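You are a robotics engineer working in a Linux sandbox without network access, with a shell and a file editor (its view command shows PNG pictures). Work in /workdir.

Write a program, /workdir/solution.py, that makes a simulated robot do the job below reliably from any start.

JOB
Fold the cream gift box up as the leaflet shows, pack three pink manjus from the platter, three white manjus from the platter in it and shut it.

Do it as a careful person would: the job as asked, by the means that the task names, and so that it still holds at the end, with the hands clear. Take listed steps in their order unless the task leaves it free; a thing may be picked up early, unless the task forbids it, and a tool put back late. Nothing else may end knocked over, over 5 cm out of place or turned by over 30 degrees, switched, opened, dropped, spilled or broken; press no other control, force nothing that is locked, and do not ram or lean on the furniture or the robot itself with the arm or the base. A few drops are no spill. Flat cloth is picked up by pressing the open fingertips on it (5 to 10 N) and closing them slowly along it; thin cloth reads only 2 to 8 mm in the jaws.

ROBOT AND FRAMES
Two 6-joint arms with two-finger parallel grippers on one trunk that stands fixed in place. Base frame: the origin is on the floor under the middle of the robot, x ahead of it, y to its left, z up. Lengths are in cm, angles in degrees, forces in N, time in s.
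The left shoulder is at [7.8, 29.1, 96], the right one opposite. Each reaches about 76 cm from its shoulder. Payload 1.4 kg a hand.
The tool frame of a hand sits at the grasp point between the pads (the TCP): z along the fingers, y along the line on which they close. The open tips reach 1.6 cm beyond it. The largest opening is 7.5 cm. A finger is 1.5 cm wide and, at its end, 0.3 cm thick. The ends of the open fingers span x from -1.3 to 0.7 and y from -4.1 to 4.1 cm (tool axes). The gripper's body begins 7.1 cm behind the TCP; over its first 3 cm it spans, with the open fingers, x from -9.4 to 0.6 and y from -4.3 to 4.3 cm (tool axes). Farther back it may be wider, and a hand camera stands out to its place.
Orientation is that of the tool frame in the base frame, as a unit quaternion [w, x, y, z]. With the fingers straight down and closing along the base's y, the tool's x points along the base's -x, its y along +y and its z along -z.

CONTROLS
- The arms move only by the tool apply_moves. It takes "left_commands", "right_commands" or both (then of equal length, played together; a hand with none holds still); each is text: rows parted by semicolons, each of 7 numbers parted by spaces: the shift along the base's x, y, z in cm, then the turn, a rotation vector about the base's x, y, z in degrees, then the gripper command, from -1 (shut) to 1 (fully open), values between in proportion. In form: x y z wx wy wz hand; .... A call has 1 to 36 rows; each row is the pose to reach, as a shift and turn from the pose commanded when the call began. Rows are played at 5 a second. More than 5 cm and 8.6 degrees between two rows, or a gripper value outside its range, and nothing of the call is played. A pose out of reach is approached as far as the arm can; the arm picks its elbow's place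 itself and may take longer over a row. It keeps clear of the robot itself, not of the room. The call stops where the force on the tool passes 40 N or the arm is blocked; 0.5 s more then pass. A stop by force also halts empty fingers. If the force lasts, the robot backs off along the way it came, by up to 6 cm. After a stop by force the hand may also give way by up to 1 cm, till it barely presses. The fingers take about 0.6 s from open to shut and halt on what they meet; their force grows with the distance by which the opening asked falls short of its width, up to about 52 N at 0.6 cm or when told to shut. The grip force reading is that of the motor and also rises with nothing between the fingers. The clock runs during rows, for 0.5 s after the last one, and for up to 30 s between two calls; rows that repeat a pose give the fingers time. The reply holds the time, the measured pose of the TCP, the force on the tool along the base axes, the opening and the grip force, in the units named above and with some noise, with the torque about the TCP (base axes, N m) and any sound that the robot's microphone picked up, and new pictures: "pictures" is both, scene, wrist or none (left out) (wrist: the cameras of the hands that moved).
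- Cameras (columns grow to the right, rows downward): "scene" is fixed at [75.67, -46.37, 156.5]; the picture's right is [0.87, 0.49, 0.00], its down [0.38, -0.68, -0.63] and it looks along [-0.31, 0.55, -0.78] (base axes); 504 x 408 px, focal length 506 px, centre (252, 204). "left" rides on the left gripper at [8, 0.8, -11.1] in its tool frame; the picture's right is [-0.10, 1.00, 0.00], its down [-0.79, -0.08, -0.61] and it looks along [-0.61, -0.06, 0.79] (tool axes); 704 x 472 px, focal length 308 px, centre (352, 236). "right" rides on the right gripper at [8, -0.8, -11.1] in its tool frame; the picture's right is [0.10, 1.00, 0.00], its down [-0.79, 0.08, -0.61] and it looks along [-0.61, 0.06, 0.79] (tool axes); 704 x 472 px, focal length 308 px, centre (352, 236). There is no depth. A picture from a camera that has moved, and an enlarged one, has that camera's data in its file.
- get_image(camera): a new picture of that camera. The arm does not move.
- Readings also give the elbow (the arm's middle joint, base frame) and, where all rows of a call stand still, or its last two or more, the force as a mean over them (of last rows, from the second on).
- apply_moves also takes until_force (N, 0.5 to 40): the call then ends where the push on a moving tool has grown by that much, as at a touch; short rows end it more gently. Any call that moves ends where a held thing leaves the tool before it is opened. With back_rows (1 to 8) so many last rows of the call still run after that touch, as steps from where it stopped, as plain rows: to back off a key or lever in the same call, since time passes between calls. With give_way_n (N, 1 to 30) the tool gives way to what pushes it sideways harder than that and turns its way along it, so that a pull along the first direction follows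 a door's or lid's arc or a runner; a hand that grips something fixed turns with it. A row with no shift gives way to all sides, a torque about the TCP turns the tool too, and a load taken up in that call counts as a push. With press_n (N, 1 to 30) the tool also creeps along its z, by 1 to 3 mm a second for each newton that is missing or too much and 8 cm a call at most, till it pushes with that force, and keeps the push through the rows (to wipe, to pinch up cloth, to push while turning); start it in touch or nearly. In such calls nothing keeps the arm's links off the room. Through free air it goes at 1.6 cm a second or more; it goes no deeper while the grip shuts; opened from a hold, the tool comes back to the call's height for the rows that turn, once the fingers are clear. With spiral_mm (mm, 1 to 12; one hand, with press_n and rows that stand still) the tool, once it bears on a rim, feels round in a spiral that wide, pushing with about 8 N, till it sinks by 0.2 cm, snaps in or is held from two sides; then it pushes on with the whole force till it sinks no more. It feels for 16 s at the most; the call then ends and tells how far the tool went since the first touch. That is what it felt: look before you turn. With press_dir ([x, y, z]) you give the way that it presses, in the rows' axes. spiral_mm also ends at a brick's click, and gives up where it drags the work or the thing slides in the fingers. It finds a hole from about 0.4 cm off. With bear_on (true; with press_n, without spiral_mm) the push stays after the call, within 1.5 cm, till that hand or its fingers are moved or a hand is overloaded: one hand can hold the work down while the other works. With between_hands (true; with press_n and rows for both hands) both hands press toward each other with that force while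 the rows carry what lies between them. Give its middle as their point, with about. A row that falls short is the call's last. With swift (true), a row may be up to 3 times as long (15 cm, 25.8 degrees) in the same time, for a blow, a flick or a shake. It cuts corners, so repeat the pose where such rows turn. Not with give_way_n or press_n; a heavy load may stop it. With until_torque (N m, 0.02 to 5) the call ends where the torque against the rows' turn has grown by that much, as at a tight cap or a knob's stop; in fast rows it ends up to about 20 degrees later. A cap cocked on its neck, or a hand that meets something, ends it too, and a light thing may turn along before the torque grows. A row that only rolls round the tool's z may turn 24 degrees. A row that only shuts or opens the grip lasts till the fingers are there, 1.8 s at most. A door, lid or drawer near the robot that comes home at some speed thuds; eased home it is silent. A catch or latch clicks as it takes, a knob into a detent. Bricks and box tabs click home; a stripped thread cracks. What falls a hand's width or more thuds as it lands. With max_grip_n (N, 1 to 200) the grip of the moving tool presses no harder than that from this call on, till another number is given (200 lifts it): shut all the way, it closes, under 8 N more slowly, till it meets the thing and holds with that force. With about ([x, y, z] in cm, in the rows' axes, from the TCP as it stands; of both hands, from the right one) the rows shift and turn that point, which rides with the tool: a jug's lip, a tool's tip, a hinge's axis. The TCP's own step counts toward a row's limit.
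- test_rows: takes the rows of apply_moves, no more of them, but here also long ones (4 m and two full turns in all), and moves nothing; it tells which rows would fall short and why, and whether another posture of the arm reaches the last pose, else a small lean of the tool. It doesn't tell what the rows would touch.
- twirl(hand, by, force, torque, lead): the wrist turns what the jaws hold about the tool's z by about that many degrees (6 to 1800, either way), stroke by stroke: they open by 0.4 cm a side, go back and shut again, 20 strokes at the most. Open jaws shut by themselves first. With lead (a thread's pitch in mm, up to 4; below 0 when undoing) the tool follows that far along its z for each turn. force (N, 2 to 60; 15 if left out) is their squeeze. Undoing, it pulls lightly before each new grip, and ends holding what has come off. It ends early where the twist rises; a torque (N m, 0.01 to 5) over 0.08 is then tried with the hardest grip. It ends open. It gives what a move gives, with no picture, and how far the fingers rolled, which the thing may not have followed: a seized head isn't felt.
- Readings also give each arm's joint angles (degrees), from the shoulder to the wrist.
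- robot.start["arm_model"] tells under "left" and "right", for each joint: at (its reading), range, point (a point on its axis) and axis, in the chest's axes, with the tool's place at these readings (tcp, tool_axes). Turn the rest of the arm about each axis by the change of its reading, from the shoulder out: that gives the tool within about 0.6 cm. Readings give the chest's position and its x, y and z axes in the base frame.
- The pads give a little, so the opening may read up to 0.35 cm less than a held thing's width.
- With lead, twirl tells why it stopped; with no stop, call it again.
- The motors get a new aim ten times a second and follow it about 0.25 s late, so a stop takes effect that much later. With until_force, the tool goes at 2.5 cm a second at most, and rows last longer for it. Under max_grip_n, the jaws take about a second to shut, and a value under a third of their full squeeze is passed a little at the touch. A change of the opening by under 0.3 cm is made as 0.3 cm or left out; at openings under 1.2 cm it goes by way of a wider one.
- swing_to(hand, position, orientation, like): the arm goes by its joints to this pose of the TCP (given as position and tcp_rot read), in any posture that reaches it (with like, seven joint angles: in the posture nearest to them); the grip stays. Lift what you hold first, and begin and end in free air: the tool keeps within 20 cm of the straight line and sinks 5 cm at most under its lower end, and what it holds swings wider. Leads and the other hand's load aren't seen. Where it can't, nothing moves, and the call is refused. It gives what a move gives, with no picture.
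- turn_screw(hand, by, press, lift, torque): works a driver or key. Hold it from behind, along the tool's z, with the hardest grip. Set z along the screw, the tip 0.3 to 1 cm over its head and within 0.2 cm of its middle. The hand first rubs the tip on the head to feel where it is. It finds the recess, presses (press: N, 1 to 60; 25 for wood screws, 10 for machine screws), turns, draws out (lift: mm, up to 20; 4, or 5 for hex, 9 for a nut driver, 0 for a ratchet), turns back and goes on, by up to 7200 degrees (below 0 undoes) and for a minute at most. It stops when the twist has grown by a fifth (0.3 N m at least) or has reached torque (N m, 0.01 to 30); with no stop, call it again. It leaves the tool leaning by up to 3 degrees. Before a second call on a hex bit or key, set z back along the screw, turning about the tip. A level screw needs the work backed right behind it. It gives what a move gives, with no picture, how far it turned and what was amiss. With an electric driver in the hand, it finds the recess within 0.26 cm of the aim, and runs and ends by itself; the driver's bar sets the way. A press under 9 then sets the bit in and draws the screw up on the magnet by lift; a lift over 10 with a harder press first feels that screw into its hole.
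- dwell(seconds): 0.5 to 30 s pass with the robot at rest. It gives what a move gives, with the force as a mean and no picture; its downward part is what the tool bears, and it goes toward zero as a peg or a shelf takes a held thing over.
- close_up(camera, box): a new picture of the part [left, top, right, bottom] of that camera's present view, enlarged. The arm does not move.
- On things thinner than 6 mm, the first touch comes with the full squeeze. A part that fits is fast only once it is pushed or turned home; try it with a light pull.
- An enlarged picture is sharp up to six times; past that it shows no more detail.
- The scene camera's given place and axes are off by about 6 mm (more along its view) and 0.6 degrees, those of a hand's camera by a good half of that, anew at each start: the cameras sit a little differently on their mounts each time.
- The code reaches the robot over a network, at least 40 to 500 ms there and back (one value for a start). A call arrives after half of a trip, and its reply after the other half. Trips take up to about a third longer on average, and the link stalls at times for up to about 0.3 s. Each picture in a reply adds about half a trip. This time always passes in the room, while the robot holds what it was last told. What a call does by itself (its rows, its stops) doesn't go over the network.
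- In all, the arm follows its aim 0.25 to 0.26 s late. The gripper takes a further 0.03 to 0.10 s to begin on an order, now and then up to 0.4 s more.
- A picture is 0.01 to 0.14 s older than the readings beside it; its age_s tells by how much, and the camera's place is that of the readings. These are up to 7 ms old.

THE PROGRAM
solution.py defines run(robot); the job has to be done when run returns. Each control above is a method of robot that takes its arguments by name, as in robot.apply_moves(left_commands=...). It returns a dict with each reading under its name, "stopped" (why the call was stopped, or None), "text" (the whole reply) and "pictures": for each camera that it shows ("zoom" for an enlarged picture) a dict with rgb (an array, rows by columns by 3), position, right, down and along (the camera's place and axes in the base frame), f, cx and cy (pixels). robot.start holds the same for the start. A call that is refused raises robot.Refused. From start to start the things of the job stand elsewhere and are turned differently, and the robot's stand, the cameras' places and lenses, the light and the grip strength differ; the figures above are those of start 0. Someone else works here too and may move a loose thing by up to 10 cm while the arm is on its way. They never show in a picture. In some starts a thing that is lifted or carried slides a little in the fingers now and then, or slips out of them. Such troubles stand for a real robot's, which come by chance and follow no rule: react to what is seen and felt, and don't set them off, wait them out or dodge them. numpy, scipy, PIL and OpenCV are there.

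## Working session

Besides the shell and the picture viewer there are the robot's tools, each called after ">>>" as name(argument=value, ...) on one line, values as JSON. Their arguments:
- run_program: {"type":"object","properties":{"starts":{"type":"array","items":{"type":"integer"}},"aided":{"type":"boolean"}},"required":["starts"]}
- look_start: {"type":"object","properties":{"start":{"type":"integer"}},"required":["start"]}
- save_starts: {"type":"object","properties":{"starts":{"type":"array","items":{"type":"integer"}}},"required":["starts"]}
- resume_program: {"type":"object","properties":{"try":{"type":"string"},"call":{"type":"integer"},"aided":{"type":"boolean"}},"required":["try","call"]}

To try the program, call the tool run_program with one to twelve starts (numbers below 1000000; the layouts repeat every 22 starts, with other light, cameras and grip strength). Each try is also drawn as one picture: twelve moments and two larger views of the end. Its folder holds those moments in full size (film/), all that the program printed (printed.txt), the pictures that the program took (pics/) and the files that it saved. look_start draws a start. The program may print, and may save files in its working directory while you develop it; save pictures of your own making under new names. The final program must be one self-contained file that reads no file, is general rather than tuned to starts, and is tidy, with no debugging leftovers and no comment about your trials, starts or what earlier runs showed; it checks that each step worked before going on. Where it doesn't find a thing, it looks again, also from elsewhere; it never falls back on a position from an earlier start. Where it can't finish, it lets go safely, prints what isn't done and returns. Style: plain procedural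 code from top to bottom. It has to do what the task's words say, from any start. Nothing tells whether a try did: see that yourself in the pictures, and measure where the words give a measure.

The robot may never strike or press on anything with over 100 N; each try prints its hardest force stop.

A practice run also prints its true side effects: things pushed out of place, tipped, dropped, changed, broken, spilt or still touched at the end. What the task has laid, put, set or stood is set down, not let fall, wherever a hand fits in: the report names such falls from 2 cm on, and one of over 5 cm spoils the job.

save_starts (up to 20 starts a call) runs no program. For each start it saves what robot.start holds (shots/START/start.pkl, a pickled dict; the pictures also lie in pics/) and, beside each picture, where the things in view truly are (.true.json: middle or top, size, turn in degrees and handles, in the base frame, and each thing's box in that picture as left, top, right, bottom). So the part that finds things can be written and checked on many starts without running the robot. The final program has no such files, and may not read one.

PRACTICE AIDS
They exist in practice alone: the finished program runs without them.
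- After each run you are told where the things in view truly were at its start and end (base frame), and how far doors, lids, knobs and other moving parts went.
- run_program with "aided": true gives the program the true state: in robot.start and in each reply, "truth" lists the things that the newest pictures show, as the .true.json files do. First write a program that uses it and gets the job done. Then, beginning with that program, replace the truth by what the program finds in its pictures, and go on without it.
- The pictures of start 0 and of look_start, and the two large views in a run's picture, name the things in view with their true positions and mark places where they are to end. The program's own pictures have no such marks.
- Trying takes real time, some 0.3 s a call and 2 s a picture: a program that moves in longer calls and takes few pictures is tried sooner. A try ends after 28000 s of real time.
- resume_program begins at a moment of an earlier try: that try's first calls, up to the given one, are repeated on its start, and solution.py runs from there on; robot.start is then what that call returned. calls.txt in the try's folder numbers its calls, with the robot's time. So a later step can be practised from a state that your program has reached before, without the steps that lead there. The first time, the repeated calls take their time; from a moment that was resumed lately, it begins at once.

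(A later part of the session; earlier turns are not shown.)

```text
truly, at the end (base frame, cm): pink manju middle [30.7, 10.7, 73.7], turned -68.0 degrees; white manju middle [38.9, 11.6, 73.7], turned -8.0 degrees; white manju middle [43.1, 7.4, 73.7], turned -49.0 degrees; white manju middle [34.8, 16.3, 73.7], turned -9.0 degrees; cream gift box left side middle [29.0, 16.2, 74.7], turned to 90.3 degrees (shut 90.0, open 0.0); cream gift box back wall middle [41.7, 14.8, 74.7], turned to 87.7 degrees (shut 90.0, open 0.0); cream gift box lid middle [36.8, 9.7, 76.9], turned to 94.8 degrees (shut 90.0, open 0.0)
truly, parts that move: cream gift box left front ear turns from 90 (shut) to 0 (open) degrees: -0 at the start, -10.3 to 149.8 on the way, 89.6 at the end; cream gift box inner wall turns from 90 (shut) to 0 (open) degrees: -0 at the start, -0 to 124.4 on the way, 97.3 at the end; cream gift box wall top turns from 90 (shut) to 0 (open) degrees: -0 at the start, -0 to 81.9 on the way, 81.7 at the end; cream gift box front wall turns from 90 (shut) to 0 (open) degrees: -0 at the start, -0 to 90.6 on the way, 89.5 at the end; cream gift box left side turns from 90 (shut) to 0 (open) degrees: 0 at the start, 0 to 139.5 on the way, 90.3 at the end; cream gift box right front ear turns from 90 (shut) to 0 (open) degrees: -0 at the start, -12.8 to 149.6 on the way, 89.6 at the end; cream gift box right side turns from 90 (shut) to 0 (open) degrees: 0 at the start, 0 to 140.8 on the way, 89.8 at the end; cream gift box left back ear turns from 90 (shut) to 0 (open) degrees: 0 at the start, -10.2 to 153.8 on the way, 89.5 at the end
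Trying to pack a pink manju: the hand does not see the manju at its place
The box is folded, packed and shut.

start 128: the program ran to its end; ended at 1385 s after 553 calls; force stops 0; side effects: none; picture: runs/110_start128/film.png
truly, at the start (base frame, cm): cream gift box middle [43.9, 28.3, 72.1], turned -43.0 degrees; pink manju middle [61.2, 6.0, 74.2], turned -45.0 degrees; cream gift box inside top [44.1, 28.4, 72.3], turned -43.0 degrees; pink manju middle [55.6, 0.5, 74.2], turned -45.0 degrees; pink manju middle [66.7, 11.5, 74.2], turned -45.0 degrees; white manju middle [66.8, 0.4, 74.2], turned -45.0 degrees; white manju middle [72.3, 5.9, 74.2], turned -45.0 degrees; white manju middle [61.3, -5.2, 74.2], turned -45.0 degrees; cream gift box left front ear middle [27.7, 29.6, 72.1], turned to -0.0 degrees (shut 90.0, open 0.0); cream gift box front wall middle [36.9, 20.9, 72.1], turned to -0.0 degrees (shut 90.0, open 0.0); cream gift box wall top middle [34.9, 18.8, 72.1], turned to -0.0 degrees (shut 90.0, open 0.0); cream gift box inner wall middle [33.0, 16.7, 72.1], turned to -0.0 degrees (shut 90.0, open 0.0); cream gift box left side middle [34.7, 37.0, 72.1], turned to 0.0 degrees (shut 90.0, open 0.0); cream gift box right front ear middle [46.2, 12.1, 72.1], turned to -0.0 degrees (shut 90.0, open 0.0); cream gift box left back ear middle [41.7, 44.4, 72.1], turned to 0.0 degrees (shut 90.0, open 0.0); cream gift box back wall middle [51.0, 35.7, 72.1], turned to -0.0 degrees (shut 90.0, open 0.0)
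truly, at the end (base frame, cm): cream gift box middle [37.7, 9.9, 72.1], turned -45.0 degrees; white manju middle [44.2, 8.0, 73.7], turned -41.0 degrees; cream gift box left side middle [30.6, 17.2, 74.7], turned to 89.5 degrees (shut 90.0, open 0.0); cream gift box back wall middle [43.3, 15.4, 74.7], turned to 87.6 degrees (shut 90.0, open 0.0); cream gift box lid middle [38.2, 10.4, 77.2], turned to 93.1 degrees (shut 90.0, open 0.0); cream gift box wall top middle [32.5, 4.8, 77.3], turned to 86.9 degrees (shut 90.0, open 0.0); cream gift box lid flap middle [33.1, 5.4, 75.0], turned to 86.7 degrees (shut 90.0, open 0.0)
truly, parts that move: cream gift box left front ear turns from 90 (shut) to 0 (open) degrees: -0 at the start, -11 to 150 on the way, 89.6 at the end; cream gift box front wall turns from 90 (shut) to 0 (open) degrees: -0 at the start, -7.5 to 90.6 on the way, 89.4 at the end; cream gift box wall top turns from 90 (shut) to 0 (open) degrees: -0 at the start, -0.1 to 88.1 on the way, 86.9 at the end; cream gift box inner wall turns from 90 (shut) to 0 (open) degrees: -0 at the start, -0 to 124.8 on the way, 92.3 at the end; cream gift box left side turns from 90 (shut) to 0 (open) degrees: 0 at the start, 0 to 139.9 on the way, 89.5 at the end; cream gift box right front ear turns from 90 (shut) to 0 (open) degrees: -0 at the start, -16 to 147.8 on the way, 89.6 at the end; cream gift box left back ear turns from 90 (shut) to 0 (open) degrees: 0 at the start, -11 to 153.8 on the way, 89.6 at the end; cream gift box back wall turns from 90 (shut) to 0 (open) degrees: -0 at the start, -1.1 to 90.5 on the way, 87.6 at the end
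Trying to pack a pink manju: the hand does not see the manju at its place
Trying to pack a pink manju: the hand does not see the manju at its place
Trying to pack a pink manju: the hand does not see the manju at its place
Trying to pack a pink manju: the hand does not see the manju at its place
Trying to pack a white manju: the hand does not see the manju at its place
The box is folded, packed and shut.

start 129: the program ran to its end; ended at 2196 s after 827 calls; force stops 0; side effects: none; picture: runs/110_start129/film.png
truly, at the start (base frame, cm): cream gift box middle [42.4, 12.1, 72.1], turned -45.0 degrees; pink manju middle [57.6, -4.6, 74.2], turned -45.0 degrees; cream gift box inside top [42.5, 12.2, 72.3], turned -45.0 degrees; pink manju middle [63.1, 0.9, 74.2], turned -45.0 degrees; pink manju middle [52.1, -10.1, 74.2], turned -45.0 degrees; white manju middle [57.8, -15.8, 74.2], turned -45.0 degrees; white manju middle [63.3, -10.2, 74.2], turned -45.0 degrees; white manju middle [68.8, -4.7, 74.2], turned -45.0 degrees; cream gift box left front ear middle [26.1, 13.9, 72.1], turned to -0.0 degrees (shut 90.0, open 0.0); cream gift box inner wall middle [31.0, 0.9, 72.1], turned to -0.0 degrees (shut 90.0, open 0.0); cream gift box wall top middle [33.1, 2.9, 72.1], turned to -0.0 degrees (shut 90.0, open 0.0); cream gift box front wall middle [35.1, 4.9, 72.1], turned to -0.0 degrees (shut 90.0, open 0.0); cream gift box right front ear middle [44.0, -4.1, 72.1], turned to -0.0 degrees (shut 90.0, open 0.0); cream gift box left side middle [33.4, 21.1, 72.1], turned to 0.0 degrees (shut 90.0, open 0.0); cream gift box left back ear middle [40.6, 28.3, 72.1], turned to 0.0 degrees (shut 90.0, open 0.0); cream gift box right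 side middle [51.3, 3.1, 72.1], turned to 0.0 degrees (shut 90.0, open 0.0)
truly, at the end (base frame, cm): cream gift box middle [34.9, 7.5, 72.1], turned -43.0 degrees; pink manju middle [32.9, 5.4, 73.7], turned -14.0 degrees; cream gift box inside top [35.0, 7.6, 72.3], turned -43.0 degrees; pink manju middle [37.5, 0.9, 73.7], turned -109.0 degrees; pink manju middle [37.8, 10.2, 73.7], turned -20.0 degrees; white manju middle [32.8, 14.4, 73.7], turned 42.0 degrees; white manju middle [42.0, 5.9, 73.7], turned -47.0 degrees; white manju middle [28.2, 9.4, 73.7], turned -5.0 degrees; cream gift box left lid wing middle [32.7, 19.3, 82.9], turned to 91.3 degrees (shut 90.0, open 0.0); cream gift box left back ear middle [34.6, 18.0, 74.7], turned to 86.9 degrees (shut 90.0, open 0.0); cream gift box left side middle [27.4, 14.4, 74.7], turned to 89.6 degrees (shut 90.0, open 0.0); cream gift box lid middle [41.1, 14.2, 83.1], turned to 52.5 degrees (shut 90.0, open 0.0); cream gift box lid flap middle [38.8, 11.7, 91.3], turned to 37.7 degrees (shut 90.0, open 0.0); cream gift box back wall middle [41.2, 14.3, 74.2], turned to 51.5 degrees (shut 90.0, open 0.0)
truly, parts that move: cream gift box left front ear turns from 90 (shut) to 0 (open) degrees: -0 at the start, -8.5 to 148.7 on the way, 89.6 at the end; cream gift box inner wall turns from 90 (shut) to 0 (open) degrees: -0 at the start, -0.1 to 123.8 on the way, 94.4 at the end; cream gift box wall top turns from 90 (shut) to 0 (open) degrees: -0 at the start, -0 to 86.8 on the way, 84.7 at the end; cream gift box front wall turns from 90 (shut) to 0 (open) degrees: -0 at the start, -0 to 90.7 on the way, 89.5 at the end; cream gift box right front ear turns from 90 (shut) to 0 (open) degrees: -0 at the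 start, -12.2 to 148.5 on the way, 89.6 at the end; cream gift box left side turns from 90 (shut) to 0 (open) degrees: 0 at the start, 0 to 138.7 on the way, 89.6 at the end; cream gift box left back ear turns from 90 (shut) to 0 (open) degrees: 0 at the start, -8.5 to 153.3 on the way, 86.9 at the end; cream gift box right side turns from 90 (shut) to 0 (open) degrees: 0 at the start, 0 to 140.5 on the way, 89.2 at the end
Trying to raise a side: the left hand is held up
Trying to shut the lid: what was held has left the fingers
Stopped: could not shut the lid. Not done: shut the box.

start 130: the program ran to its end; ended at 1391 s after 535 calls; force stops 0; side effects: none; picture: runs/110_start130/film.png
truly, at the start (base frame, cm): cream gift box middle [35.5, 28.2, 72.1], turned -33.0 degrees; pink manju middle [54.1, 6.0, 74.2], turned -45.0 degrees; cream gift box inside top [35.6, 28.4, 72.3], turned -33.0 degrees; pink manju middle [59.6, 11.5, 74.2], turned -45.0 degrees; pink manju middle [48.6, 0.5, 74.2], turned -45.0 degrees; white manju middle [59.8, 0.4, 74.2], turned -45.0 degrees; white manju middle [65.3, 5.9, 74.2], turned -45.0 degrees; white manju middle [54.2, -5.2, 74.2], turned -45.0 degrees; cream gift box front wall middle [30.0, 19.6, 72.1], turned to -0.0 degrees (shut 90.0, open 0.0); cream gift box wall top middle [28.4, 17.2, 72.1], turned to -0.0 degrees (shut 90.0, open 0.0); cream gift box left side middle [24.8, 35.1, 72.1], turned to 0.0 degrees (shut 90.0, open 0.0); cream gift box left front ear middle [19.3, 26.4, 72.1], turned to -0.0 degrees (shut 90.0, open 0.0); cream gift box inner wall middle [26.9, 14.8, 72.1], turned to -0.0 degrees (shut 90.0, open 0.0); cream gift box back wall middle [41.0, 36.9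, 72.1], turned to -0.0 degrees (shut 90.0, open 0.0); cream gift box right side middle [46.2, 21.4, 72.1], turned to 0.0 degrees (shut 90.0, open 0.0); cream gift box right front ear middle [40.6, 12.8, 72.1], turned to -0.0 degrees (shut 90.0, open 0.0)
truly, at the end (base frame, cm): white manju middle [30.4, 10.8, 73.7], turned -104.0 degrees; cream gift box left side middle [28.4, 16.7, 74.7], turned to 91.2 degrees (shut 90.0, open 0.0); cream gift box back wall middle [41.0, 14.9, 74.7], turned to 87.7 degrees (shut 90.0, open 0.0); cream gift box lid middle [36.0, 9.9, 76.9], turned to 94.8 degrees (shut 90.0, open 0.0); gift box leaflet middle [69.9, 53.2, 85.3], turned -47.0 degrees
truly, parts that move: cream gift box front wall turns from 90 (shut) to 0 (open) degrees: -0 at the start, -0 to 90.6 on the way, 89.4 at the end; cream gift box wall top turns from 90 (shut) to 0 (open) degrees: -0 at the start, -0 to 89.8 on the way, 87.4 at the end; cream gift box left side turns from 90 (shut) to 0 (open) degrees: 0 at the start, 0 to 139.4 on the way, 91.2 at the end; cream gift box left front ear turns from 90 (shut) to 0 (open) degrees: -0 at the start, -1.1 to 149.7 on the way, 89.6 at the end; cream gift box inner wall turns from 90 (shut) to 0 (open) degrees: -0 at the start, -0 to 124.8 on the way, 91.7 at the end; cream gift box back wall turns from 90 (shut) to 0 (open) degrees: -0 at the start, -0.9 to 90.5 on the way, 87.7 at the end; cream gift box right side turns from 90 (shut) to 0 (open) degrees: 0 at the start, 0 to 140.2 on the way, 90.1 at the end; cream gift box right front ear turns from 90 (shut) to 0 (open) degrees: -0 at the start, -11.7 to 149.8 on the way, 89.6 at the end
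Trying to pack a pink manju: the hand does not see the manju at its place
The box is folded, packed and shut.

start 131: the program ran to its end; ended at 1624 s after 641 calls; force stops 2, the hardest at 44 N; side effects: none; picture: runs/110_start131/film.png
truly, at the start (base frame, cm): cream gift box middle [37.3, 26.3, 72.1], turned -56.0 degrees; pink manju middle [48.6, 0.5, 74.2], turned -45.0 degrees; cream gift box inside top [37.5, 26.4, 72.3], turned -56.0 degrees; pink manju middle [54.1, 6.0, 74.2], turned -45.0 degrees; pink manju middle [59.6, 11.5, 74.2], turned -45.0 degrees; white manju middle [65.3, 5.9, 74.2], turned -45.0 degrees; white manju middle [59.8, 0.4, 74.2], turned -45.0 degrees; white manju middle [54.2, -5.2, 74.2], turned -45.0 degrees; cream gift box front wall middle [28.9, 20.6, 72.1], turned to -0.0 degrees (shut 90.0, open 0.0); cream gift box wall top middle [26.5, 19.0, 72.1], turned to -0.0 degrees (shut 90.0, open 0.0); cream gift box inner wall middle [24.1, 17.4, 72.1], turned to -0.0 degrees (shut 90.0, open 0.0); cream gift box right front ear middle [36.0, 10.1, 72.1], turned to -0.0 degrees (shut 90.0, open 0.0); cream gift box left front ear middle [21.7, 31.1, 72.1], turned to -0.0 degrees (shut 90.0, open 0.0); cream gift box right side middle [44.5, 15.8, 72.1], turned to 0.0 degrees (shut 90.0, open 0.0); cream gift box left side middle [30.2, 36.8, 72.1], turned to 0.0 degrees (shut 90.0, open 0.0); cream gift box back wall middle [45.8, 32.1, 72.1], turned to -0.0 degrees (shut 90.0, open 0.0)
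truly, at the end (base frame, cm): cream gift box middle [35.6, 10.0, 72.1], turned -45.0 degrees; white manju middle [29.4, 12.1, 73.7], turned -105.0 degrees; cream gift box left side middle [28.4, 17.1, 74.7], turned to 89.8 degrees (shut 90.0, open 0.0); cream gift box back wall middle [41.0, 15.5, 74.7], turned to 87.7 degrees (shut 90.0, open 0.0); cream gift box lid middle [36.1, 10.5, 76.9], turned to 94.8 degrees (shut 90.0, open 0.0); gift box leaflet middle [70.9, 52.6, 85.3], turned -49.0 degrees; cream gift box wall top middle [30.4, 4.8, 77.3], turned to 85.0 degrees (shut 90.0, open 0.0)
truly, parts that move: cream gift box front wall turns from 90 (shut) to 0 (open) degrees: -0 at the start, -0 to 90.6 on the way, 89.4 at the end; cream gift box wall top turns from 90 (shut) to 0 (open) degrees: -0 at the start, -0 to 85.6 on the way, 85 at the end; cream gift box inner wall turns from 90 (shut) to 0 (open) degrees: -0 at the start, -0 to 124.4 on the way, 94.1 at the end; cream gift box right front ear turns from 90 (shut) to 0 (open) degrees: -0 at the start, -8.7 to 147.2 on the way, 89.6 at the end; cream gift box left front ear turns from 90 (shut) to 0 (open) degrees: -0 at the start, -6.8 to 149 on the way, 89.6 at the end; cream gift box right side turns from 90 (shut) to 0 (open) degrees: 0 at the start, 0 to 138.8 on the way, 89.8 at the end; cream gift box left side turns from 90 (shut) to 0 (open) degrees: 0 at the start, 0 to 137.9 on the way, 89.8 at the end; cream gift box back wall turns from 90 (shut) to 0 (open) degrees: -0 at the start, -1 to 90.5 on the way, 87.7 at the end
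Trying to fold the right side: the right hand is held up
Trying to pack a pink manju: the hand does not see the manju at its place
Trying to pack a white manju: the hand does not see the manju at its place
The box is folded, packed and shut.

start 132: the program ran to its end; ended at 1481 s after 560 calls; force stops 0; side effects: none; picture: runs/110_start132/film.png
truly, at the start (base frame, cm): cream gift box middle [40.8, 15.8, 72.1], turned -46.0 degrees; pink manju middle [63.1, 0.9, 74.2], turned -45.0 degrees; cream gift box inside top [40.9, 16.0, 72.3], turned -46.0 degrees; pink manju middle [57.6, -4.6, 74.2], turned -45.0 degrees; pink manju middle [52.1, -10.1, 74.2], turned -45.0 degrees; white manju middle [57.8, -15.8, 74.2], turned -45.0 degrees; white manju middle [63.3, -10.3, 74.2], turned -45.0 degrees; white manju middle [68.8, -4.7, 74.2], turned -45.0 degrees; cream gift box front wall middle [33.4, 8.8, 72.1], turned to -0.0 degrees (shut 90.0, open 0.0); cream gift box wall top middle [31.3, 6.8, 72.1], turned to -0.0 degrees (shut 90.0, open 0.0); cream gift box left front ear middle [24.6, 17.9, 72.1], turned to -0.0 degrees (shut 90.0, open 0.0); cream gift box inner wall middle [29.3, 4.8, 72.1], turned to -0.0 degrees (shut 90.0, open 0.0); cream gift box left side middle [32.0, 25.0, 72.1], turned to 0.0 degrees (shut 90.0, open 0.0); cream gift box right front ear middle [42.2, -0.4, 72.1], turned to -0.0 degrees (shut 90.0, open 0.0); cream gift box back wall middle [48.2, 22.9, 72.1], turned to -0.0 degrees (shut 90.0, open 0.0); cream gift box right side middle [49.6, 6.6, 72.1], turned to 0.0 degrees (shut 90.0, open 0.0)
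truly, at the end (base frame, cm): pink manju middle [37.3, 1.2, 73.7], turned -110.0 degrees; pink manju middle [37.3, 9.6, 73.7], turned -21.0 degrees; white manju middle [41.8, 5.7, 73.7], turned -60.0 degrees; white manju middle [33.2, 13.8, 73.7], turned 9.0 degrees; white manju middle [28.5, 8.8, 73.7], turned 1.0 degrees; cream gift box left side middle [28.2, 14.6, 74.7], turned to 90.8 degrees (shut 90.0, open 0.0); cream gift box back wall middle [40.8, 13.2, 74.7], turned to 87.7 degrees (shut 90.0, open 0.0); cream gift box lid middle [35.9, 8.1, 77.1], turned to 93.2 degrees (shut 90.0, open 0.0); gift box leaflet middle [72.5, 42.4, 85.3], turned -46.0 degrees
truly, parts that move: cream gift box front wall turns from 90 (shut) to 0 (open) degrees: -0 at the start, -0.1 to 90.6 on the way, 89.4 at the end; cream gift box wall top turns from 90 (shut) to 0 (open) degrees: -0 at the start, -0 to 88.5 on the way, 87 at the end; cream gift box left front ear turns from 90 (shut) to 0 (open) degrees: -0 at the start, -11.8 to 149.8 on the way, 89.6 at the end; cream gift box inner wall turns from 90 (shut) to 0 (open) degrees: -0 at the start, -0 to 127.1 on the way, 92.1 at the end; cream gift box left side turns from 90 (shut) to 0 (open) degrees: 0 at the start, 0 to 140.3 on the way, 90.8 at the end; cream gift box right front ear turns from 90 (shut) to 0 (open) degrees: -0 at the start, -17.5 to 148.3 on the way, 89.6 at the end; cream gift box back wall turns from 90 (shut) to 0 (open) degrees: -0 at the start, -1.2 to 90.6 on the way, 87.7 at the end; cream gift box right side turns from 90 (shut) to 0 (open) degrees: 0 at the start, 0 to 142.6 on the way, 89.6 at the end
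Trying to fold the right wing: the left hand is held up
The box is folded, packed and shut.

start 137: the program ran to its end; ended at 1314 s after 485 calls; force stops 0; side effects: none; picture: runs/110_start137/film.png
truly, at the start (base frame, cm): cream gift box middle [41.8, 12.5, 72.1], turned -42.0 degrees; pink manju middle [61.2, -8.1, 74.2], turned -45.0 degrees; cream gift box inside top [41.9, 12.6, 72.3], turned -42.0 degrees; pink manju middle [66.7, -2.6, 74.2], turned -45.0 degrees; pink manju middle [55.7, -13.6, 74.2], turned -45.0 degrees; white manju middle [72.3, -8.3, 74.2], turned -45.0 degrees; white manju middle [66.8, -13.8, 74.2], turned -45.0 degrees; white manju middle [61.3, -19.3, 74.2], turned -45.0 degrees; cream gift box left front ear middle [25.5, 13.5, 72.1], turned to -0.0 degrees (shut 90.0, open 0.0); cream gift box wall top middle [33.0, 2.8, 72.1], turned to -0.0 degrees (shut 90.0, open 0.0); cream gift box front wall middle [34.9, 4.9, 72.1], turned to -0.0 degrees (shut 90.0, open 0.0); cream gift box inner wall middle [31.1, 0.7, 72.1], turned to -0.0 degrees (shut 90.0, open 0.0); cream gift box left side middle [32.4, 21.1, 72.1], turned to 0.0 degrees (shut 90.0, open 0.0); cream gift box right front ear middle [44.3, -3.6, 72.1], turned to -0.0 degrees (shut 90.0, open 0.0); cream gift box left back ear middle [39.2, 28.6, 72.1], turned to 0.0 degrees (shut 90.0, open 0.0); cream gift box back wall middle [48.7, 20.1, 72.1], turned to -0.0 degrees (shut 90.0, open 0.0)
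truly, at the end (base frame, cm): cream gift box middle [37.9, 8.2, 72.1], turned -44.0 degrees; cream gift box inside top [38.0, 8.4, 72.3], turned -44.0 degrees; pink manju middle [31.9, 10.5, 73.7], turned -6.0 degrees; pink manju middle [40.5, 11.0, 73.7], turned -18.0 degrees; white manju middle [36.1, 15.3, 73.7], turned 13.0 degrees; white manju middle [40.8, 3.2, 73.7], turned -19.0 degrees; cream gift box left side middle [30.6, 15.2, 74.7], turned to 90.6 degrees (shut 90.0, open 0.0); cream gift box back wall middle [43.3, 13.8, 74.7], turned to 87.7 degrees (shut 90.0, open 0.0); cream gift box lid middle [38.4, 8.7, 77.0], turned to 94.3 degrees (shut 90.0, open 0.0)
truly, parts that move: cream gift box left front ear turns from 90 (shut) to 0 (open) degrees: -0 at the start, -9.4 to 149.4 on the way, 89.6 at the end; cream gift box wall top turns from 90 (shut) to 0 (open) degrees: -0 at the start, -0 to 81 on the way, 80.6 at the end; cream gift box front wall turns from 90 (shut) to 0 (open) degrees: -0 at the start, -0 to 90.6 on the way, 89.5 at the end; cream gift box inner wall turns from 90 (shut) to 0 (open) degrees: -0 at the start, -0 to 125 on the way, 98.5 at the end; cream gift box left side turns from 90 (shut) to 0 (open) degrees: 0 at the start, 0 to 139.1 on the way, 90.6 at the end; cream gift box right front ear turns from 90 (shut) to 0 (open) degrees: -0 at the start, -14.3 to 150.3 on the way, 89.6 at the end; cream gift box left back ear turns from 90 (shut) to 0 (open) degrees: 0 at the start, -9.4 to 154.1 on the way, 89.6 at the end; cream gift box back wall turns from 90 (shut) to 0 (open) degrees: -0 at the start, -1.1 to 90.5 on the way, 87.7 at the end
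Trying to pack a pink manju: the hand does not see the manju at its place
The box is folded, packed and shut.

start 138: the program ran to its end; ended at 1208 s after 525 calls; force stops 0; side effects: pink manju was let fall 4 cm into its place; picture: runs/110_start138/film.png
truly, at the start (base frame, cm): cream gift box middle [32.2, 23.3, 72.1], turned -54.0 degrees; pink manju middle [45.0, -3.0, 74.2], turned -45.0 degrees; cream gift box inside top [32.3, 23.4, 72.3], turned -54.0 degrees; pink manju middle [56.1, 8.0, 74.2], turned -45.0 degrees; pink manju middle [50.6, 2.5, 74.2], turned -45.0 degrees; white manju middle [50.7, -8.7, 74.2], turned -45.0 degrees; white manju middle [56.2, -3.2, 74.2], turned -45.0 degrees; white manju middle [61.7, 2.3, 74.2], turned -45.0 degrees; cream gift box front wall middle [23.9, 17.3, 72.1], turned to -0.0 degrees (shut 90.0, open 0.0); cream gift box back wall middle [40.5, 29.3, 72.1], turned to -0.0 degrees (shut 90.0, open 0.0); cream gift box left side middle [24.7, 33.6, 72.1], turned to 0.0 degrees (shut 90.0, open 0.0); cream gift box right side middle [39.6, 13.0, 72.1], turned to 0.0 degrees (shut 90.0, open 0.0); cream gift box wall top middle [21.5, 15.6, 72.1], turned to -0.0 degrees (shut 90.0, open 0.0); cream gift box inner wall middle [19.2, 14.0, 72.1], turned to -0.0 degrees (shut 90.0, open 0.0); cream gift box left back ear middle [33.0, 39.6, 72.1], turned to 0.0 degrees (shut 90.0, open 0.0); cream gift box left front ear middle [16.4, 27.6, 72.1], turned to -0.0 degrees (shut 90.0, open 0.0)
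truly, at the end (base frame, cm): cream gift box middle [35.8, 9.7, 72.1], turned -46.0 degrees; pink manju middle [33.5, 7.7, 73.7], turned 5.0 degrees; cream gift box inside top [35.9, 9.9, 72.3], turned -46.0 degrees; pink manju middle [29.5, 12.0, 73.7], turned -7.0 degrees; pink manju middle [41.5, 4.5, 73.7], turned -93.0 degrees; white manju middle [50.7, -8.7, 74.2], turned -45.0 degrees; white manju middle [56.2, -3.2, 74.2], turned -45.0 degrees; white manju middle [61.7, 2.3, 74.2], turned -45.0 degrees; cream gift box left lid wing middle [42.3, 29.4, 79.1], turned to 93.8 degrees (shut 90.0, open 0.0); cream gift box left back ear middle [36.0, 20.1, 74.7], turned to 89.9 degrees (shut 90.0, open 0.0); cream gift box lid flap middle [53.9, 27.3, 82.2], turned to 71.4 degrees (shut 90.0, open 0.0); cream gift box left side middle [28.8, 17.0, 74.7], turned to 90.8 degrees (shut 90.0, open 0.0); cream gift box lid middle [49.3, 22.9, 77.2], turned to -0.4 degrees (shut 90.0, open 0.0); cream gift box back wall middle [43.0, 16.7, 73.2], turned to 24.3 degrees (shut 90.0, open 0.0); gift box leaflet middle [66.4, 48.5, 85.3], turned -44.0 degrees; cream gift box right lid wing middle [55.6, 15.7, 79.1], turned to 94.8 degrees (shut 90.0, open 0.0)
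truly, parts that move: cream gift box front wall turns from 90 (shut) to 0 (open) degrees: -0 at the start, -0 to 90.6 on the way, 89.4 at the end; cream gift box back wall turns from 90 (shut) to 0 (open) degrees: -0 at the start, -1.1 to 58.6 on the way, 24.3 at the end; cream gift box left side turns from 90 (shut) to 0 (open) degrees: 0 at the start, 0 to 140.2 on the way, 90.8 at the end; cream gift box right side turns from 90 (shut) to 0 (open) degrees: 0 at the start, 0 to 141.3 on the way, 89.3 at the end; cream gift box wall top turns from 90 (shut) to 0 (open) degrees: -0 at the start, -0 to 89.2 on the way, 87.7 at the end; cream gift box inner wall turns from 90 (shut) to 0 (open) degrees: -0 at the start, -0 to 126.9 on the way, 91.5 at the end; cream gift box left back ear turns from 90 (shut) to 0 (open) degrees: 0 at the start, -11.6 to 153.5 on the way, 89.9 at the end; cream gift box left front ear turns from 90 (shut) to 0 (open) degrees: -0 at the start, -1.2 to 149.6 on the way, 89.6 at the end
Trying to fold the right wing: the left hand is held up
Trying to pack a pink manju: the hand does not see the manju at its place
Trying to pack a pink manju: the hand does not see the manju at its place
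Trying to pack a pink manju: what was held has left the fingers
Stopped: could not pack a pink manju. Not done: pack the pink manjus; pack the white manjus; leave the platter at its place; shut the box.

start 141: the program ran to its end; ended at 1346 s after 521 calls; force stops 0; side effects: none; picture: runs/110_start141/film.png
truly, at the start (base frame, cm): cream gift box middle [37.3, 16.7, 72.1], turned -44.0 degrees; pink manju middle [48.6, -6.6, 74.2], turned -45.0 degrees; cream gift box inside top [37.4, 16.8, 72.3], turned -44.0 degrees; pink manju middle [59.6, 4.5, 74.2], turned -45.0 degrees; pink manju middle [54.1, -1.1, 74.2], turned -45.0 degrees; white manju middle [59.8, -6.7, 74.2], turned -45.0 degrees; white manju middle [65.3, -1.2, 74.2], turned -45.0 degrees; white manju middle [54.2, -12.2, 74.2], turned -45.0 degrees; cream gift box front wall middle [30.2, 9.3, 72.1], turned to -0.0 degrees (shut 90.0, open 0.0); cream gift box left front ear middle [21.0, 18.1, 72.1], turned to -0.0 degrees (shut 90.0, open 0.0); cream gift box wall top middle [28.2, 7.2, 72.1], turned to -0.0 degrees (shut 90.0, open 0.0); cream gift box left side middle [28.1, 25.5, 72.1], turned to 0.0 degrees (shut 90.0, open 0.0); cream gift box inner wall middle [26.2, 5.2, 72.1], turned to -0.0 degrees (shut 90.0, open 0.0); cream gift box right front ear middle [39.3, 0.5, 72.1], turned to -0.0 degrees (shut 90.0, open 0.0); cream gift box back wall middle [44.4, 24.1, 72.1], turned to -0.0 degrees (shut 90.0, open 0.0); cream gift box left back ear middle [35.2, 32.8, 72.1], turned to 0.0 degrees (shut 90.0, open 0.0)
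truly, at the end (base frame, cm): cream gift box middle [36.9, 9.1, 72.1], turned -45.0 degrees; pink manju middle [38.8, 2.2, 73.7], turned -112.0 degrees; pink manju middle [30.7, 11.5, 73.7], turned -17.0 degrees; white manju middle [39.3, 11.6, 73.7], turned -14.0 degrees; white manju middle [34.8, 16.0, 73.7], turned 19.0 degrees; white manju middle [43.9, 7.1, 73.7], turned -85.0 degrees; cream gift box left side middle [29.7, 16.2, 74.7], turned to 89.8 degrees (shut 90.0, open 0.0); cream gift box back wall middle [42.3, 14.6, 74.7], turned to 87.6 degrees (shut 90.0, open 0.0); cream gift box lid middle [37.4, 9.6, 77.1], turned to 93.6 degrees (shut 90.0, open 0.0); gift box leaflet middle [69.1, 47.2, 85.3], turned -46.0 degrees
truly, parts that move: cream gift box front wall turns from 90 (shut) to 0 (open) degrees: -0 at the start, -0 to 90.6 on the way, 89.4 at the end; cream gift box left front ear turns from 90 (shut) to 0 (open) degrees: -0 at the start, -9.8 to 149.8 on the way, 89.6 at the end; cream gift box wall top turns from 90 (shut) to 0 (open) degrees: -0 at the start, -0 to 86 on the way, 85.4 at the end; cream gift box left side turns from 90 (shut) to 0 (open) degrees: 0 at the start, 0 to 139.3 on the way, 89.8 at the end; cream gift box inner wall turns from 90 (shut) to 0 (open) degrees: -0 at the start, -0 to 125.1 on the way, 93.7 at the end; cream gift box right front ear turns from 90 (shut) to 0 (open) degrees: -0 at the start, -12.1 to 147.7 on the way, 89.6 at the end; cream gift box back wall turns from 90 (shut) to 0 (open) degrees: -0 at the start, -0.5 to 90.5 on the way, 87.6 at the end; cream gift box left back ear turns from 90 (shut) to 0 (open) degrees: 0 at the start, -9.8 to 153.4 on the way, 89.6 at the end
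Trying to shut the lid: no room to shut the lid
The box is folded, packed and shut.
```

```bash
cd /workdir
ls runs/110_start138/pics | tail -24 | grep png | tr '\n' ' '; ls runs/110_start129/pics | grep png | tail -50 | tr '\n' ' '; grep -n 'def look\|def sight_manju\|def find_manjus\|def update\|def in_box\|def sight_lid\|def confirm_box\|^def ' src/4_see.py | tr '\n' ';' | cut -c1-2500
```

```text
563_zoom.png 564_zoom.png 565_zoom.png 566_zoom.png 567_zoom.png 568_zoom.png 569_zoom.png 570_zoom.png 571_zoom.png 572_zoom.png 573_zoom.png 574_zoom.png 613_right.png 619_zoom.png 626_zoom.png 627_zoom.png 630_right.png 636_zoom.png 643_zoom.png 644_zoom.png 646_zoom.png 667_zoom.png 669_zoom.png 671_zoom.png 673_zoom.png 687_zoom.png 688_zoom.png 691_zoom.png 697_zoom.png 698_zoom.png 700_zoom.png 711_zoom.png 712_zoom.png 714_zoom.png 729_zoom.png 743_zoom.png 744_zoom.png 746_zoom.png 760_zoom.png 774_zoom.png 775_zoom.png 777_zoom.png 783_zoom.png 784_zoom.png 786_zoom.png 800_zoom.png 814_zoom.png 815_zoom.png 817_zoom.png 823_zoom.png 824_zoom.png 826_zoom.png 840_zoom.png 853_zoom.png 854_zoom.png 857_zoom.png 863_zoom.png 864_zoom.png 866_zoom.png 880_zoom.png 893_zoom.png 894_zoom.png 5:def project(view, points):;10:def given(picture):;16:def view_of(picture, axes, eye):;24:def scale_at(view, point):;29:def scene_view(points=None, margin=3.0):;42:def masked(view):;57:def sample(view, layer, points):;63:def hand_view(h):;73:def edge_maps(view, reach):;86:def support(view, maps, points, steps, shifts=np.zeros((1, 3))):;94:def grid(span, step):;99:def locate(view, outline, place, span, swing, step):;109:def refine(view, drawn, spread, ranges):;143:def shifted(place, x):;147:def along_outline(corners, step=0.6):;161:def card():;177:def panel_at(sheet, points):;182:def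 box_edges(view, box, angles, without=()):;201:def box_outline(view, box, angles, without=()):;207:def draw(view, points, steps, darkens, shown):;211:def family(names):;220:def bent(angles, name, value):;225:def find_creases(view, maps, box, angles, names, trust):;243:def fit_box(view, box, angles, loose):;253:def read_box(view, box, creases):;270:def corners_of(box, angles=None):;277:def glance(box, creases):;284:def look(*creases):;306:def place_box(box):;314:def confirm_box():;324:def sight_lid(expected):;342:def in_box(point):;347:def pinkness(rgb):;351:def platter_edges(view, place, grown=(0, 0)):;359:def find_platter(view, place, span, swing, settled=False):;371:def manju_edges(view, centre):;380:def resting(view, point):;391:def find_manjus(view, centre, span, shaded=False):;413:def match_manjus(found):;424:def look_at_food():;446:def sight_manju(h, manju):;466:def fit_camera(view, box, doubt=1.0, tries=1):;482:def over_blank(h, pitch, side, roll, shift):;494:def note_mount(h, picture):;503:def views_of_blank(h):;520:def fingertip_pixel(red, guess):;533:def calibrate(views):;560:def find_blank(aside):;573:def find_food():;591:def find_bounds():;604:def survey():;
```

View /workdir/runs/110_start138/film.png

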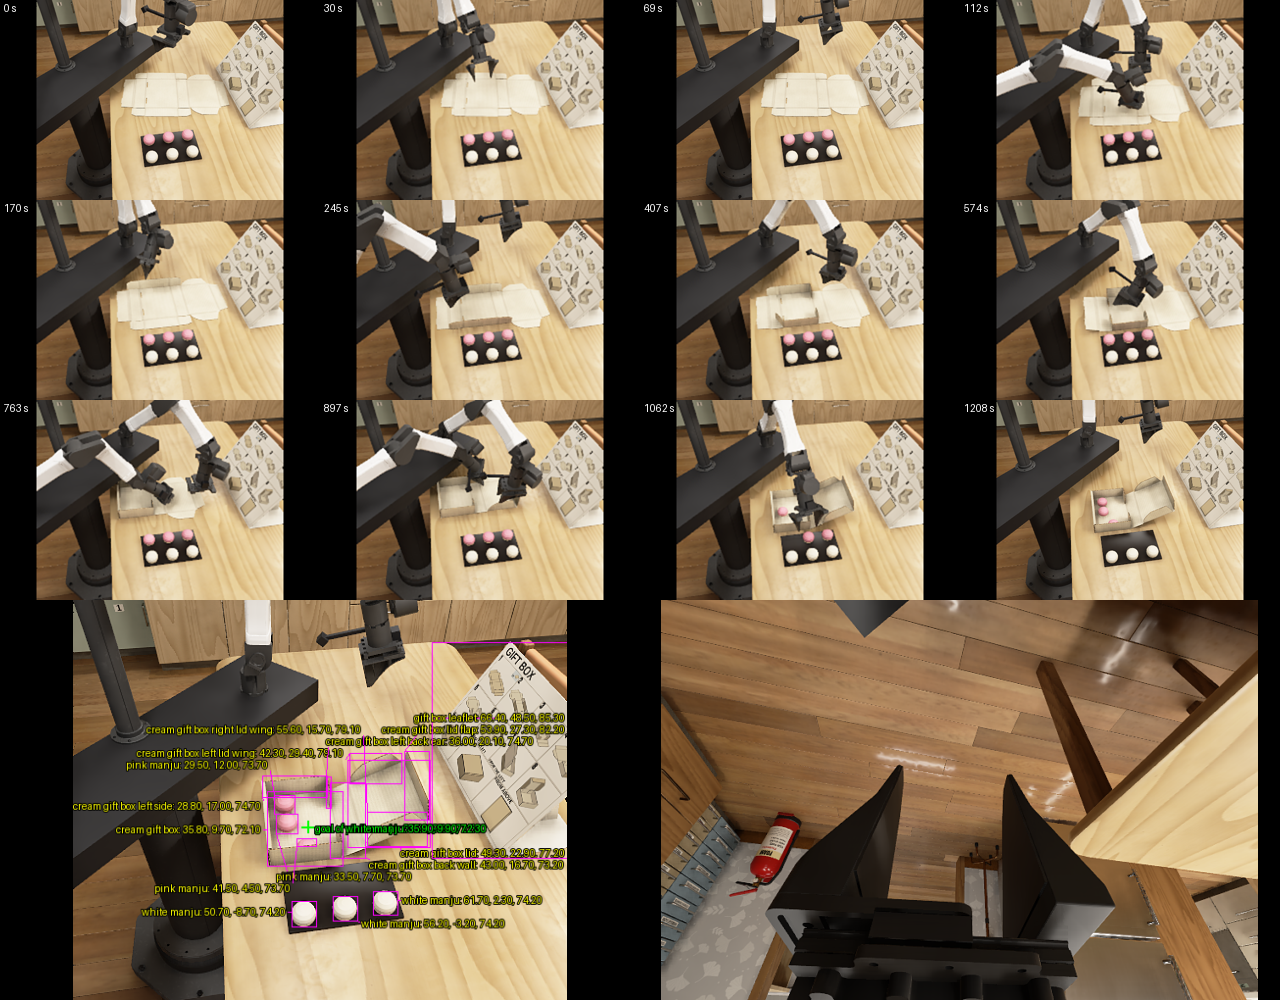

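View /workdir/runs/110_start129/film.png

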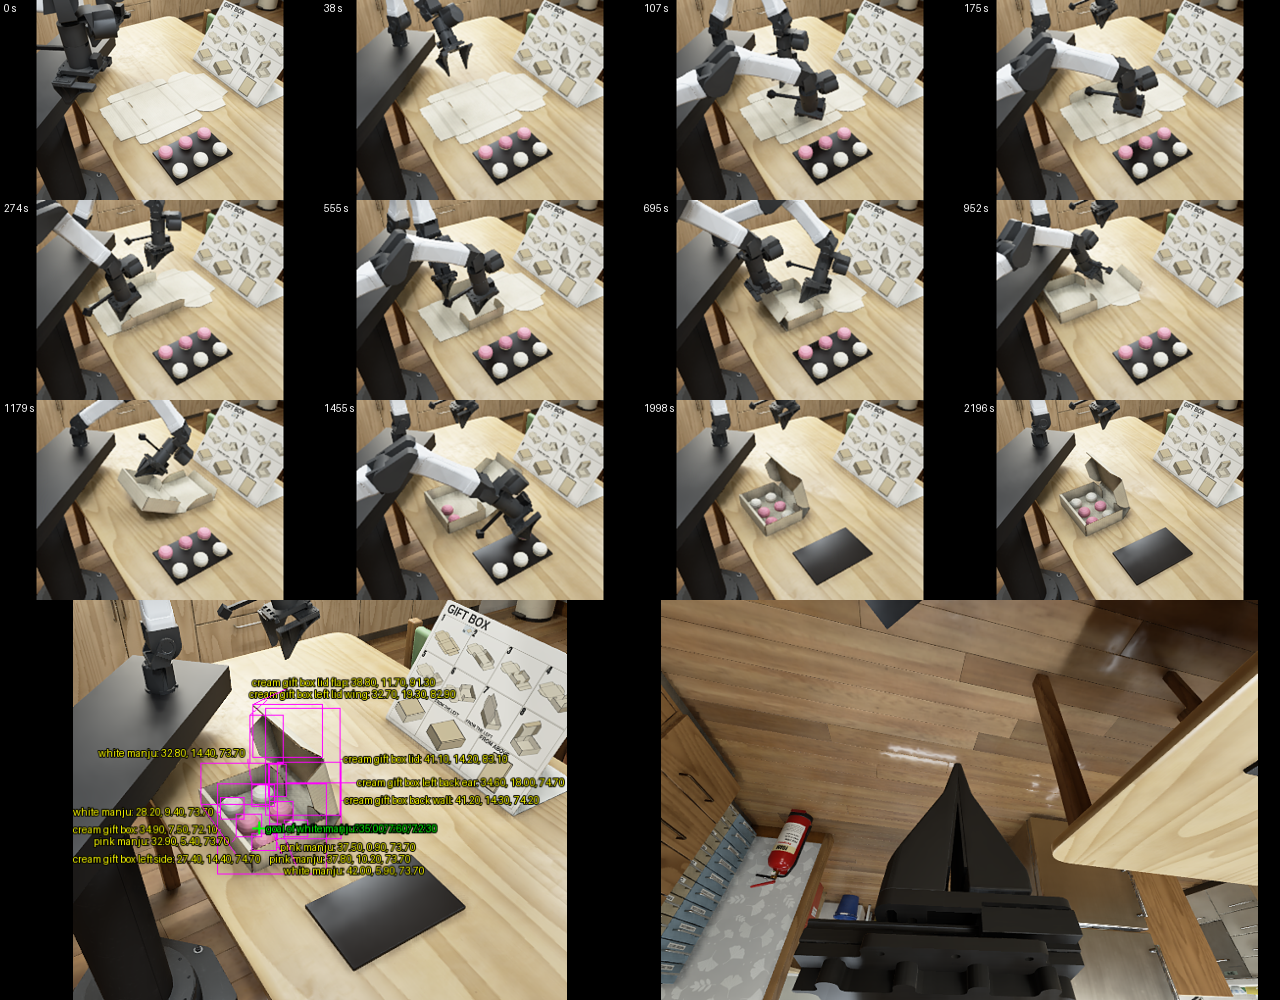

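```bash
cd /workdir; sed -n 277,464p src/4_see.py; python3 - <<'EOF'
from PIL import Image, ImageDraw
ns=[644,646,667,669,671,673,687,688,691,697,711,712,729,743,760,774]
M=Image.new('RGB',(400*4,330*4))
for i,n in enumerate(ns):
    im=Image.open(f'/workdir/runs/110_start129/pics/{n}_zoom.png').convert('RGB'); im.thumbnail((400,330))
    ImageDraw.Draw(im).text((5,5),str(n),fill=(255,0,0)); M.paste(im,(400*(i%4),330*(i//4)))
M.save('/workdir/view/s129.png')
EOF
```

```text
def glance(box, creases):
    """Read the box from a view that has room for it also with the given creases flat."""
    view = scene_view(np.r_[corners_of(box), corners_of(box, {**S['angle'], **dict.fromkeys(creases, 0)})])
    seen('look', view, creases, read_box(view, box, creases), box)  #D
    return read_box(view, box, creases)


def look(*creases):
    """Find the box and the angles of its creases anew: where it should be, else round about; and then the food."""
    found = []
    for attempt, enough in enumerate((0.7, 0.6, 0.55, 0.45)):
        if attempt > 1:
            park(*HANDS, aside=attempt - 2.0)
        box = S['box']
        if attempt:
            view = scene_view()
            box = locate(view, lambda place: [v[::2] for v in box_outline(view, place, S['angle'], family(creases))],
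                         box, 8 + 6 * attempt, 60, 0.7)
        found.append(glance(box, creases))
        box, angles, fit = max(found, key=lambda o: o[2])
        if fit > enough:
            place_box(box)
            S['angle'] = angles
            look_at_food()
            checkpoint()  #D
            return
    raise Trouble('the box is not to be seen')


def place_box(box):
    """Note the box's new place; what is packed goes with it."""
    for manju in S['manjus']:
        if in_box(manju['at']):
            manju['at'] = box[0] + box[1] @ S['box'][1].T @ (manju['at'] - S['box'][0])
    S['box'] = box


def confirm_box():
    """Make sure, shortly before touching it, that the box is still where it was seen."""
    view = scene_view(corners_of(S['box']))
    outline = box_outline(view, S['box'], S['angle'])
    box, _, fit = fit_box(view, S['box'], S['angle'], [])
    seen('confirm', view, (), (box, S['angle'], fit), S['box'])  #D
    if sample(view, 'free', outline[0]).sum() > 60 and (fit < 0.45 or np.abs(corners_of(box) - corners_of(S['box'])).max() > 0.7):
        raise Trouble('the box has been moved')


def sight_lid(expected):
    """The angle of the lid while a hand holds it half shut; the box's place is noted too."""
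    S['angle'].update(bw=90, l=expected)
    view = scene_view(corners_of(S['box']))
    box, angles, fit = read_box(view, S['box'], ('l',))
    seen('look', view, ('l',), (box, angles, fit), S['box'])  #D
    if fit < 0.5:
        return expected
    place_box(box)
    return angles['l']


# ---------------------------------------------------------------- seeing the platter and the manjus
PLATTER = np.array([6.9, 10.9, 0.4])
MANJU = np.array([(1.9, -1.4), (2.1, -1.1), (2.24, -0.75), (2.3, -0.35), (2.28, 0), (2.17, 0.35), (1.95, 0.7),
                  (1.6, 1.0), (1.15, 1.23), (0.6, 1.37), (0, 1.4)])


def in_box(point):
    x, y, z = (point - S['box'][0]) @ S['box'][1]
    return abs(x) < 10 and abs(y) < 7.5 and z < 5


def pinkness(rgb):
    return (rgb[..., 0] + rgb[..., 2] - 2 * rgb[..., 1]) / (rgb.sum(-1) + 30)


def platter_edges(view, place, grown=(0, 0)):
    """The platter's outline: its foot on the camera's side and its top on the others."""
    points, steps = map(np.array, zip(*along_outline(PLATTER[:2] * [(1, 1), (-1, 1), (-1, -1), (1, -1)])))
    points, steps = points * (1 + np.r_[grown, 0] / PLATTER) @ place[1].T, steps @ place[1].T
    far = dot(cross(steps, UP), view['eye'] - place[0] - points) < 0
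    return place[0] + points + np.outer(far, 2 * PLATTER[2] * UP), -steps


def find_platter(view, place, span, swing, settled=False):
    """Find the platter round a place. Where its edge may be mistaken, a settled place yields only to a clear shift."""
    known, place = place[0], locate(view, lambda place: platter_edges(view, place), place, span, swing, 0.5)
    every = np.ones(len(platter_edges(view, place)[0]), bool)
    x, fit = refine(view, lambda x: draw(view, *platter_edges(view, shifted(place, x), x[3:]), every, every),
                    np.array([0.5, 0.5, 2, 0.3, 0.3]), (8, 5, 3, 2))
    centre, axes = shifted(place, x)
    if fit > 0.5 and (not settled or np.linalg.norm(centre - known) > 2):
        S['things']['platter'] = centre + PLATTER[2] * UP, axes, PLATTER + np.r_[x[3:], 0]
    return fit > 0.5


def manju_edges(view, centre):
    """The outline of a manju as the camera sees it."""
    axes = frame(centre - view['eye'], view['axes'][:, 0])
    around = turn(np.outer(np.arange(0, 360, 9), UP))[..., 0] @ axes.T
    level = np.hypot(around[:, 0], around[:, 1]) + 1e-6
    radius, height = MANJU[np.argmax(np.c_[level, around[:, 2]] @ MANJU.T, 1)].T
    return centre + around * [1, 1, 0] * (radius / level)[:, None] + np.outer(height, UP), 0.35 * cross(around, axes[:, 2])


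def resting(view, point):
    """Where on the line of sight through a point a manju's middle is when it lies on what is there."""
    def at(height):
        return point + (view['eye'] - point) * (TABLE + height + 1.4 - point[2]) / (view['eye'] - point)[2]

    centre, axes, half = S['things']['platter']
    if np.all(np.abs((at(0.8) - centre) @ axes)[:2] < half[:2] + 0.5):
        return at(0.8)
    return at(0.3 if panel_at(card()[0], (at(0.3) - S['box'][0]) @ S['box'][1]) != 255 else 0)


def find_manjus(view, centre, span, shaded=False):
    """The manjus that a view shows round a point, the clearest first. In a hand's shadow the outline alone counts."""
    maps, found = edge_maps(view, max(1.5, 0.2 * scale_at(view, centre))), []
    tile = min(span, 4)
    shifts = grid(tile, 0.2)
    middles = centre + grid(2 * tile * np.ceil((span - tile) / tile / 2), 2 * tile)
    scores = np.concatenate([support(view, maps, *manju_edges(view, middle), shifts) for middle in middles])
    places = (middles[:, None] + shifts).reshape(-1, 3)
    while scores.max() > 4.0:
        place, score = places[scores.argmax()], scores.max()
        scores = scores * (np.linalg.norm(places - place, axis=1) > 3)
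        top = sample(view, 'rgb', place + 0.3 * UP + grid(0.9, 0.3))[0]
        colour, upper = np.median(top, 0), manju_edges(view, place)[0][:, 2] > place[2] - 0.9
        pink = pinkness(colour) > 0.035
        if shaded or colour[2] > (0.55 if pink else 0.7) * colour[0] > 55 and top[:, 1].std() < 0.15 * colour[1]:
            x, fit = refine(view, lambda x: draw(view, *manju_edges(view, place + [*x, 0]), upper & False, upper),
                            np.array([0.5, 0.5]), (5, 3, 2))
            found.append(dict(colour='pink' if pink else 'white', at=resting(view, place + [*x, 0])))
            found[-1].update(score=score, rgb=colour, fit=fit)  #D
    return found


def match_manjus(found):
    """Give each manju that isn't packed the nearest one seen of its colour."""
    taken = [m['at'] for m in S['manjus'] if m['packed'] or m['seen']]
    pairs = [(np.linalg.norm(m['at'] - f['at']), m, f) for m in S['manjus'] for f in found if m['colour'] == f['colour']]
    for _, manju, sighting in sorted(pairs, key=lambda o: o[0]):
        if not (manju['packed'] or manju['seen']) and all(np.linalg.norm(sighting['at'] - p) > 3.5 for p in taken):
            manju.update(at=sighting['at'], seen=True)
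            taken.append(manju['at'])
    return all(m['packed'] or m['seen'] for m in S['manjus'])


def look_at_food():
    """Find the platter and the manjus that aren't packed: first on it, then in the box, then round about."""
    for manju in S['manjus']:
        manju['seen'] = False
    for span in (1, 13):
        centre, axes, _ = S['things']['platter']
        view = scene_view(centre + grid(10 + span, 10 + span), 0)
        if find_platter(view, (centre - PLATTER[2] * UP, axes), span + 1, 3 * span, beside_platter(S['box']) < 4):
            break
    centre = S['things']['platter'][0] + 1.8 * UP
    found = find_manjus(view, centre, 12)
    seen_food(view, found)  #D
    if not match_manjus(found):
        around = sorted(centre + grid(20, 20), key=lambda p: np.linalg.norm(p - S['box'][0]))
        for centre in [W(0, 0, 1.7)] + [p for p in around if (p @ BEARING)[1] < S['back'] - 10]:
            view = scene_view(centre + grid(11, 11), 0)
            found = find_manjus(view, centre, 12)
            seen_food(view, found)  #D
            if match_manjus(found):
                break


def sight_manju(h, manju):
    """Where the hand that stands over a manju sees it. If the card hides it, a second look from afar has to show it unmoved."""
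    view = hand_view(h)
    view['free'][:] = 1
    found = find_manjus(view, manju['at'], 2.0, shaded=True)
    seen_food(view, found, h)  #D
    if found and found[0]['colour'] == manju['colour'] and np.linalg.norm(found[0]['at'] - manju['at']) < 1.3:
        return found[0]['at']
    if np.linalg.norm(manju.get('missed', 0) - manju['at']) < 0.6:
        return manju['at']
    manju['missed'] = manju['at']
    raise Trouble('the hand does not see the manju at its place')


# ---------------------------------------------------------------- finding the things and calibrating
FINGERTIPS = np.array([[0.58, -3.96, 1.58], [0.58, 3.96, 1.58]])
STANCES = [(10, 0, 0, 0), (30, 20, 45, -4), (45, 0, 0, 3), (30, -20, -45, 0), (20, 10, -10, 5),
           (38, -10, 20, -3), (15, -15, 30, 2), (25, 15, -30, -2)]
```

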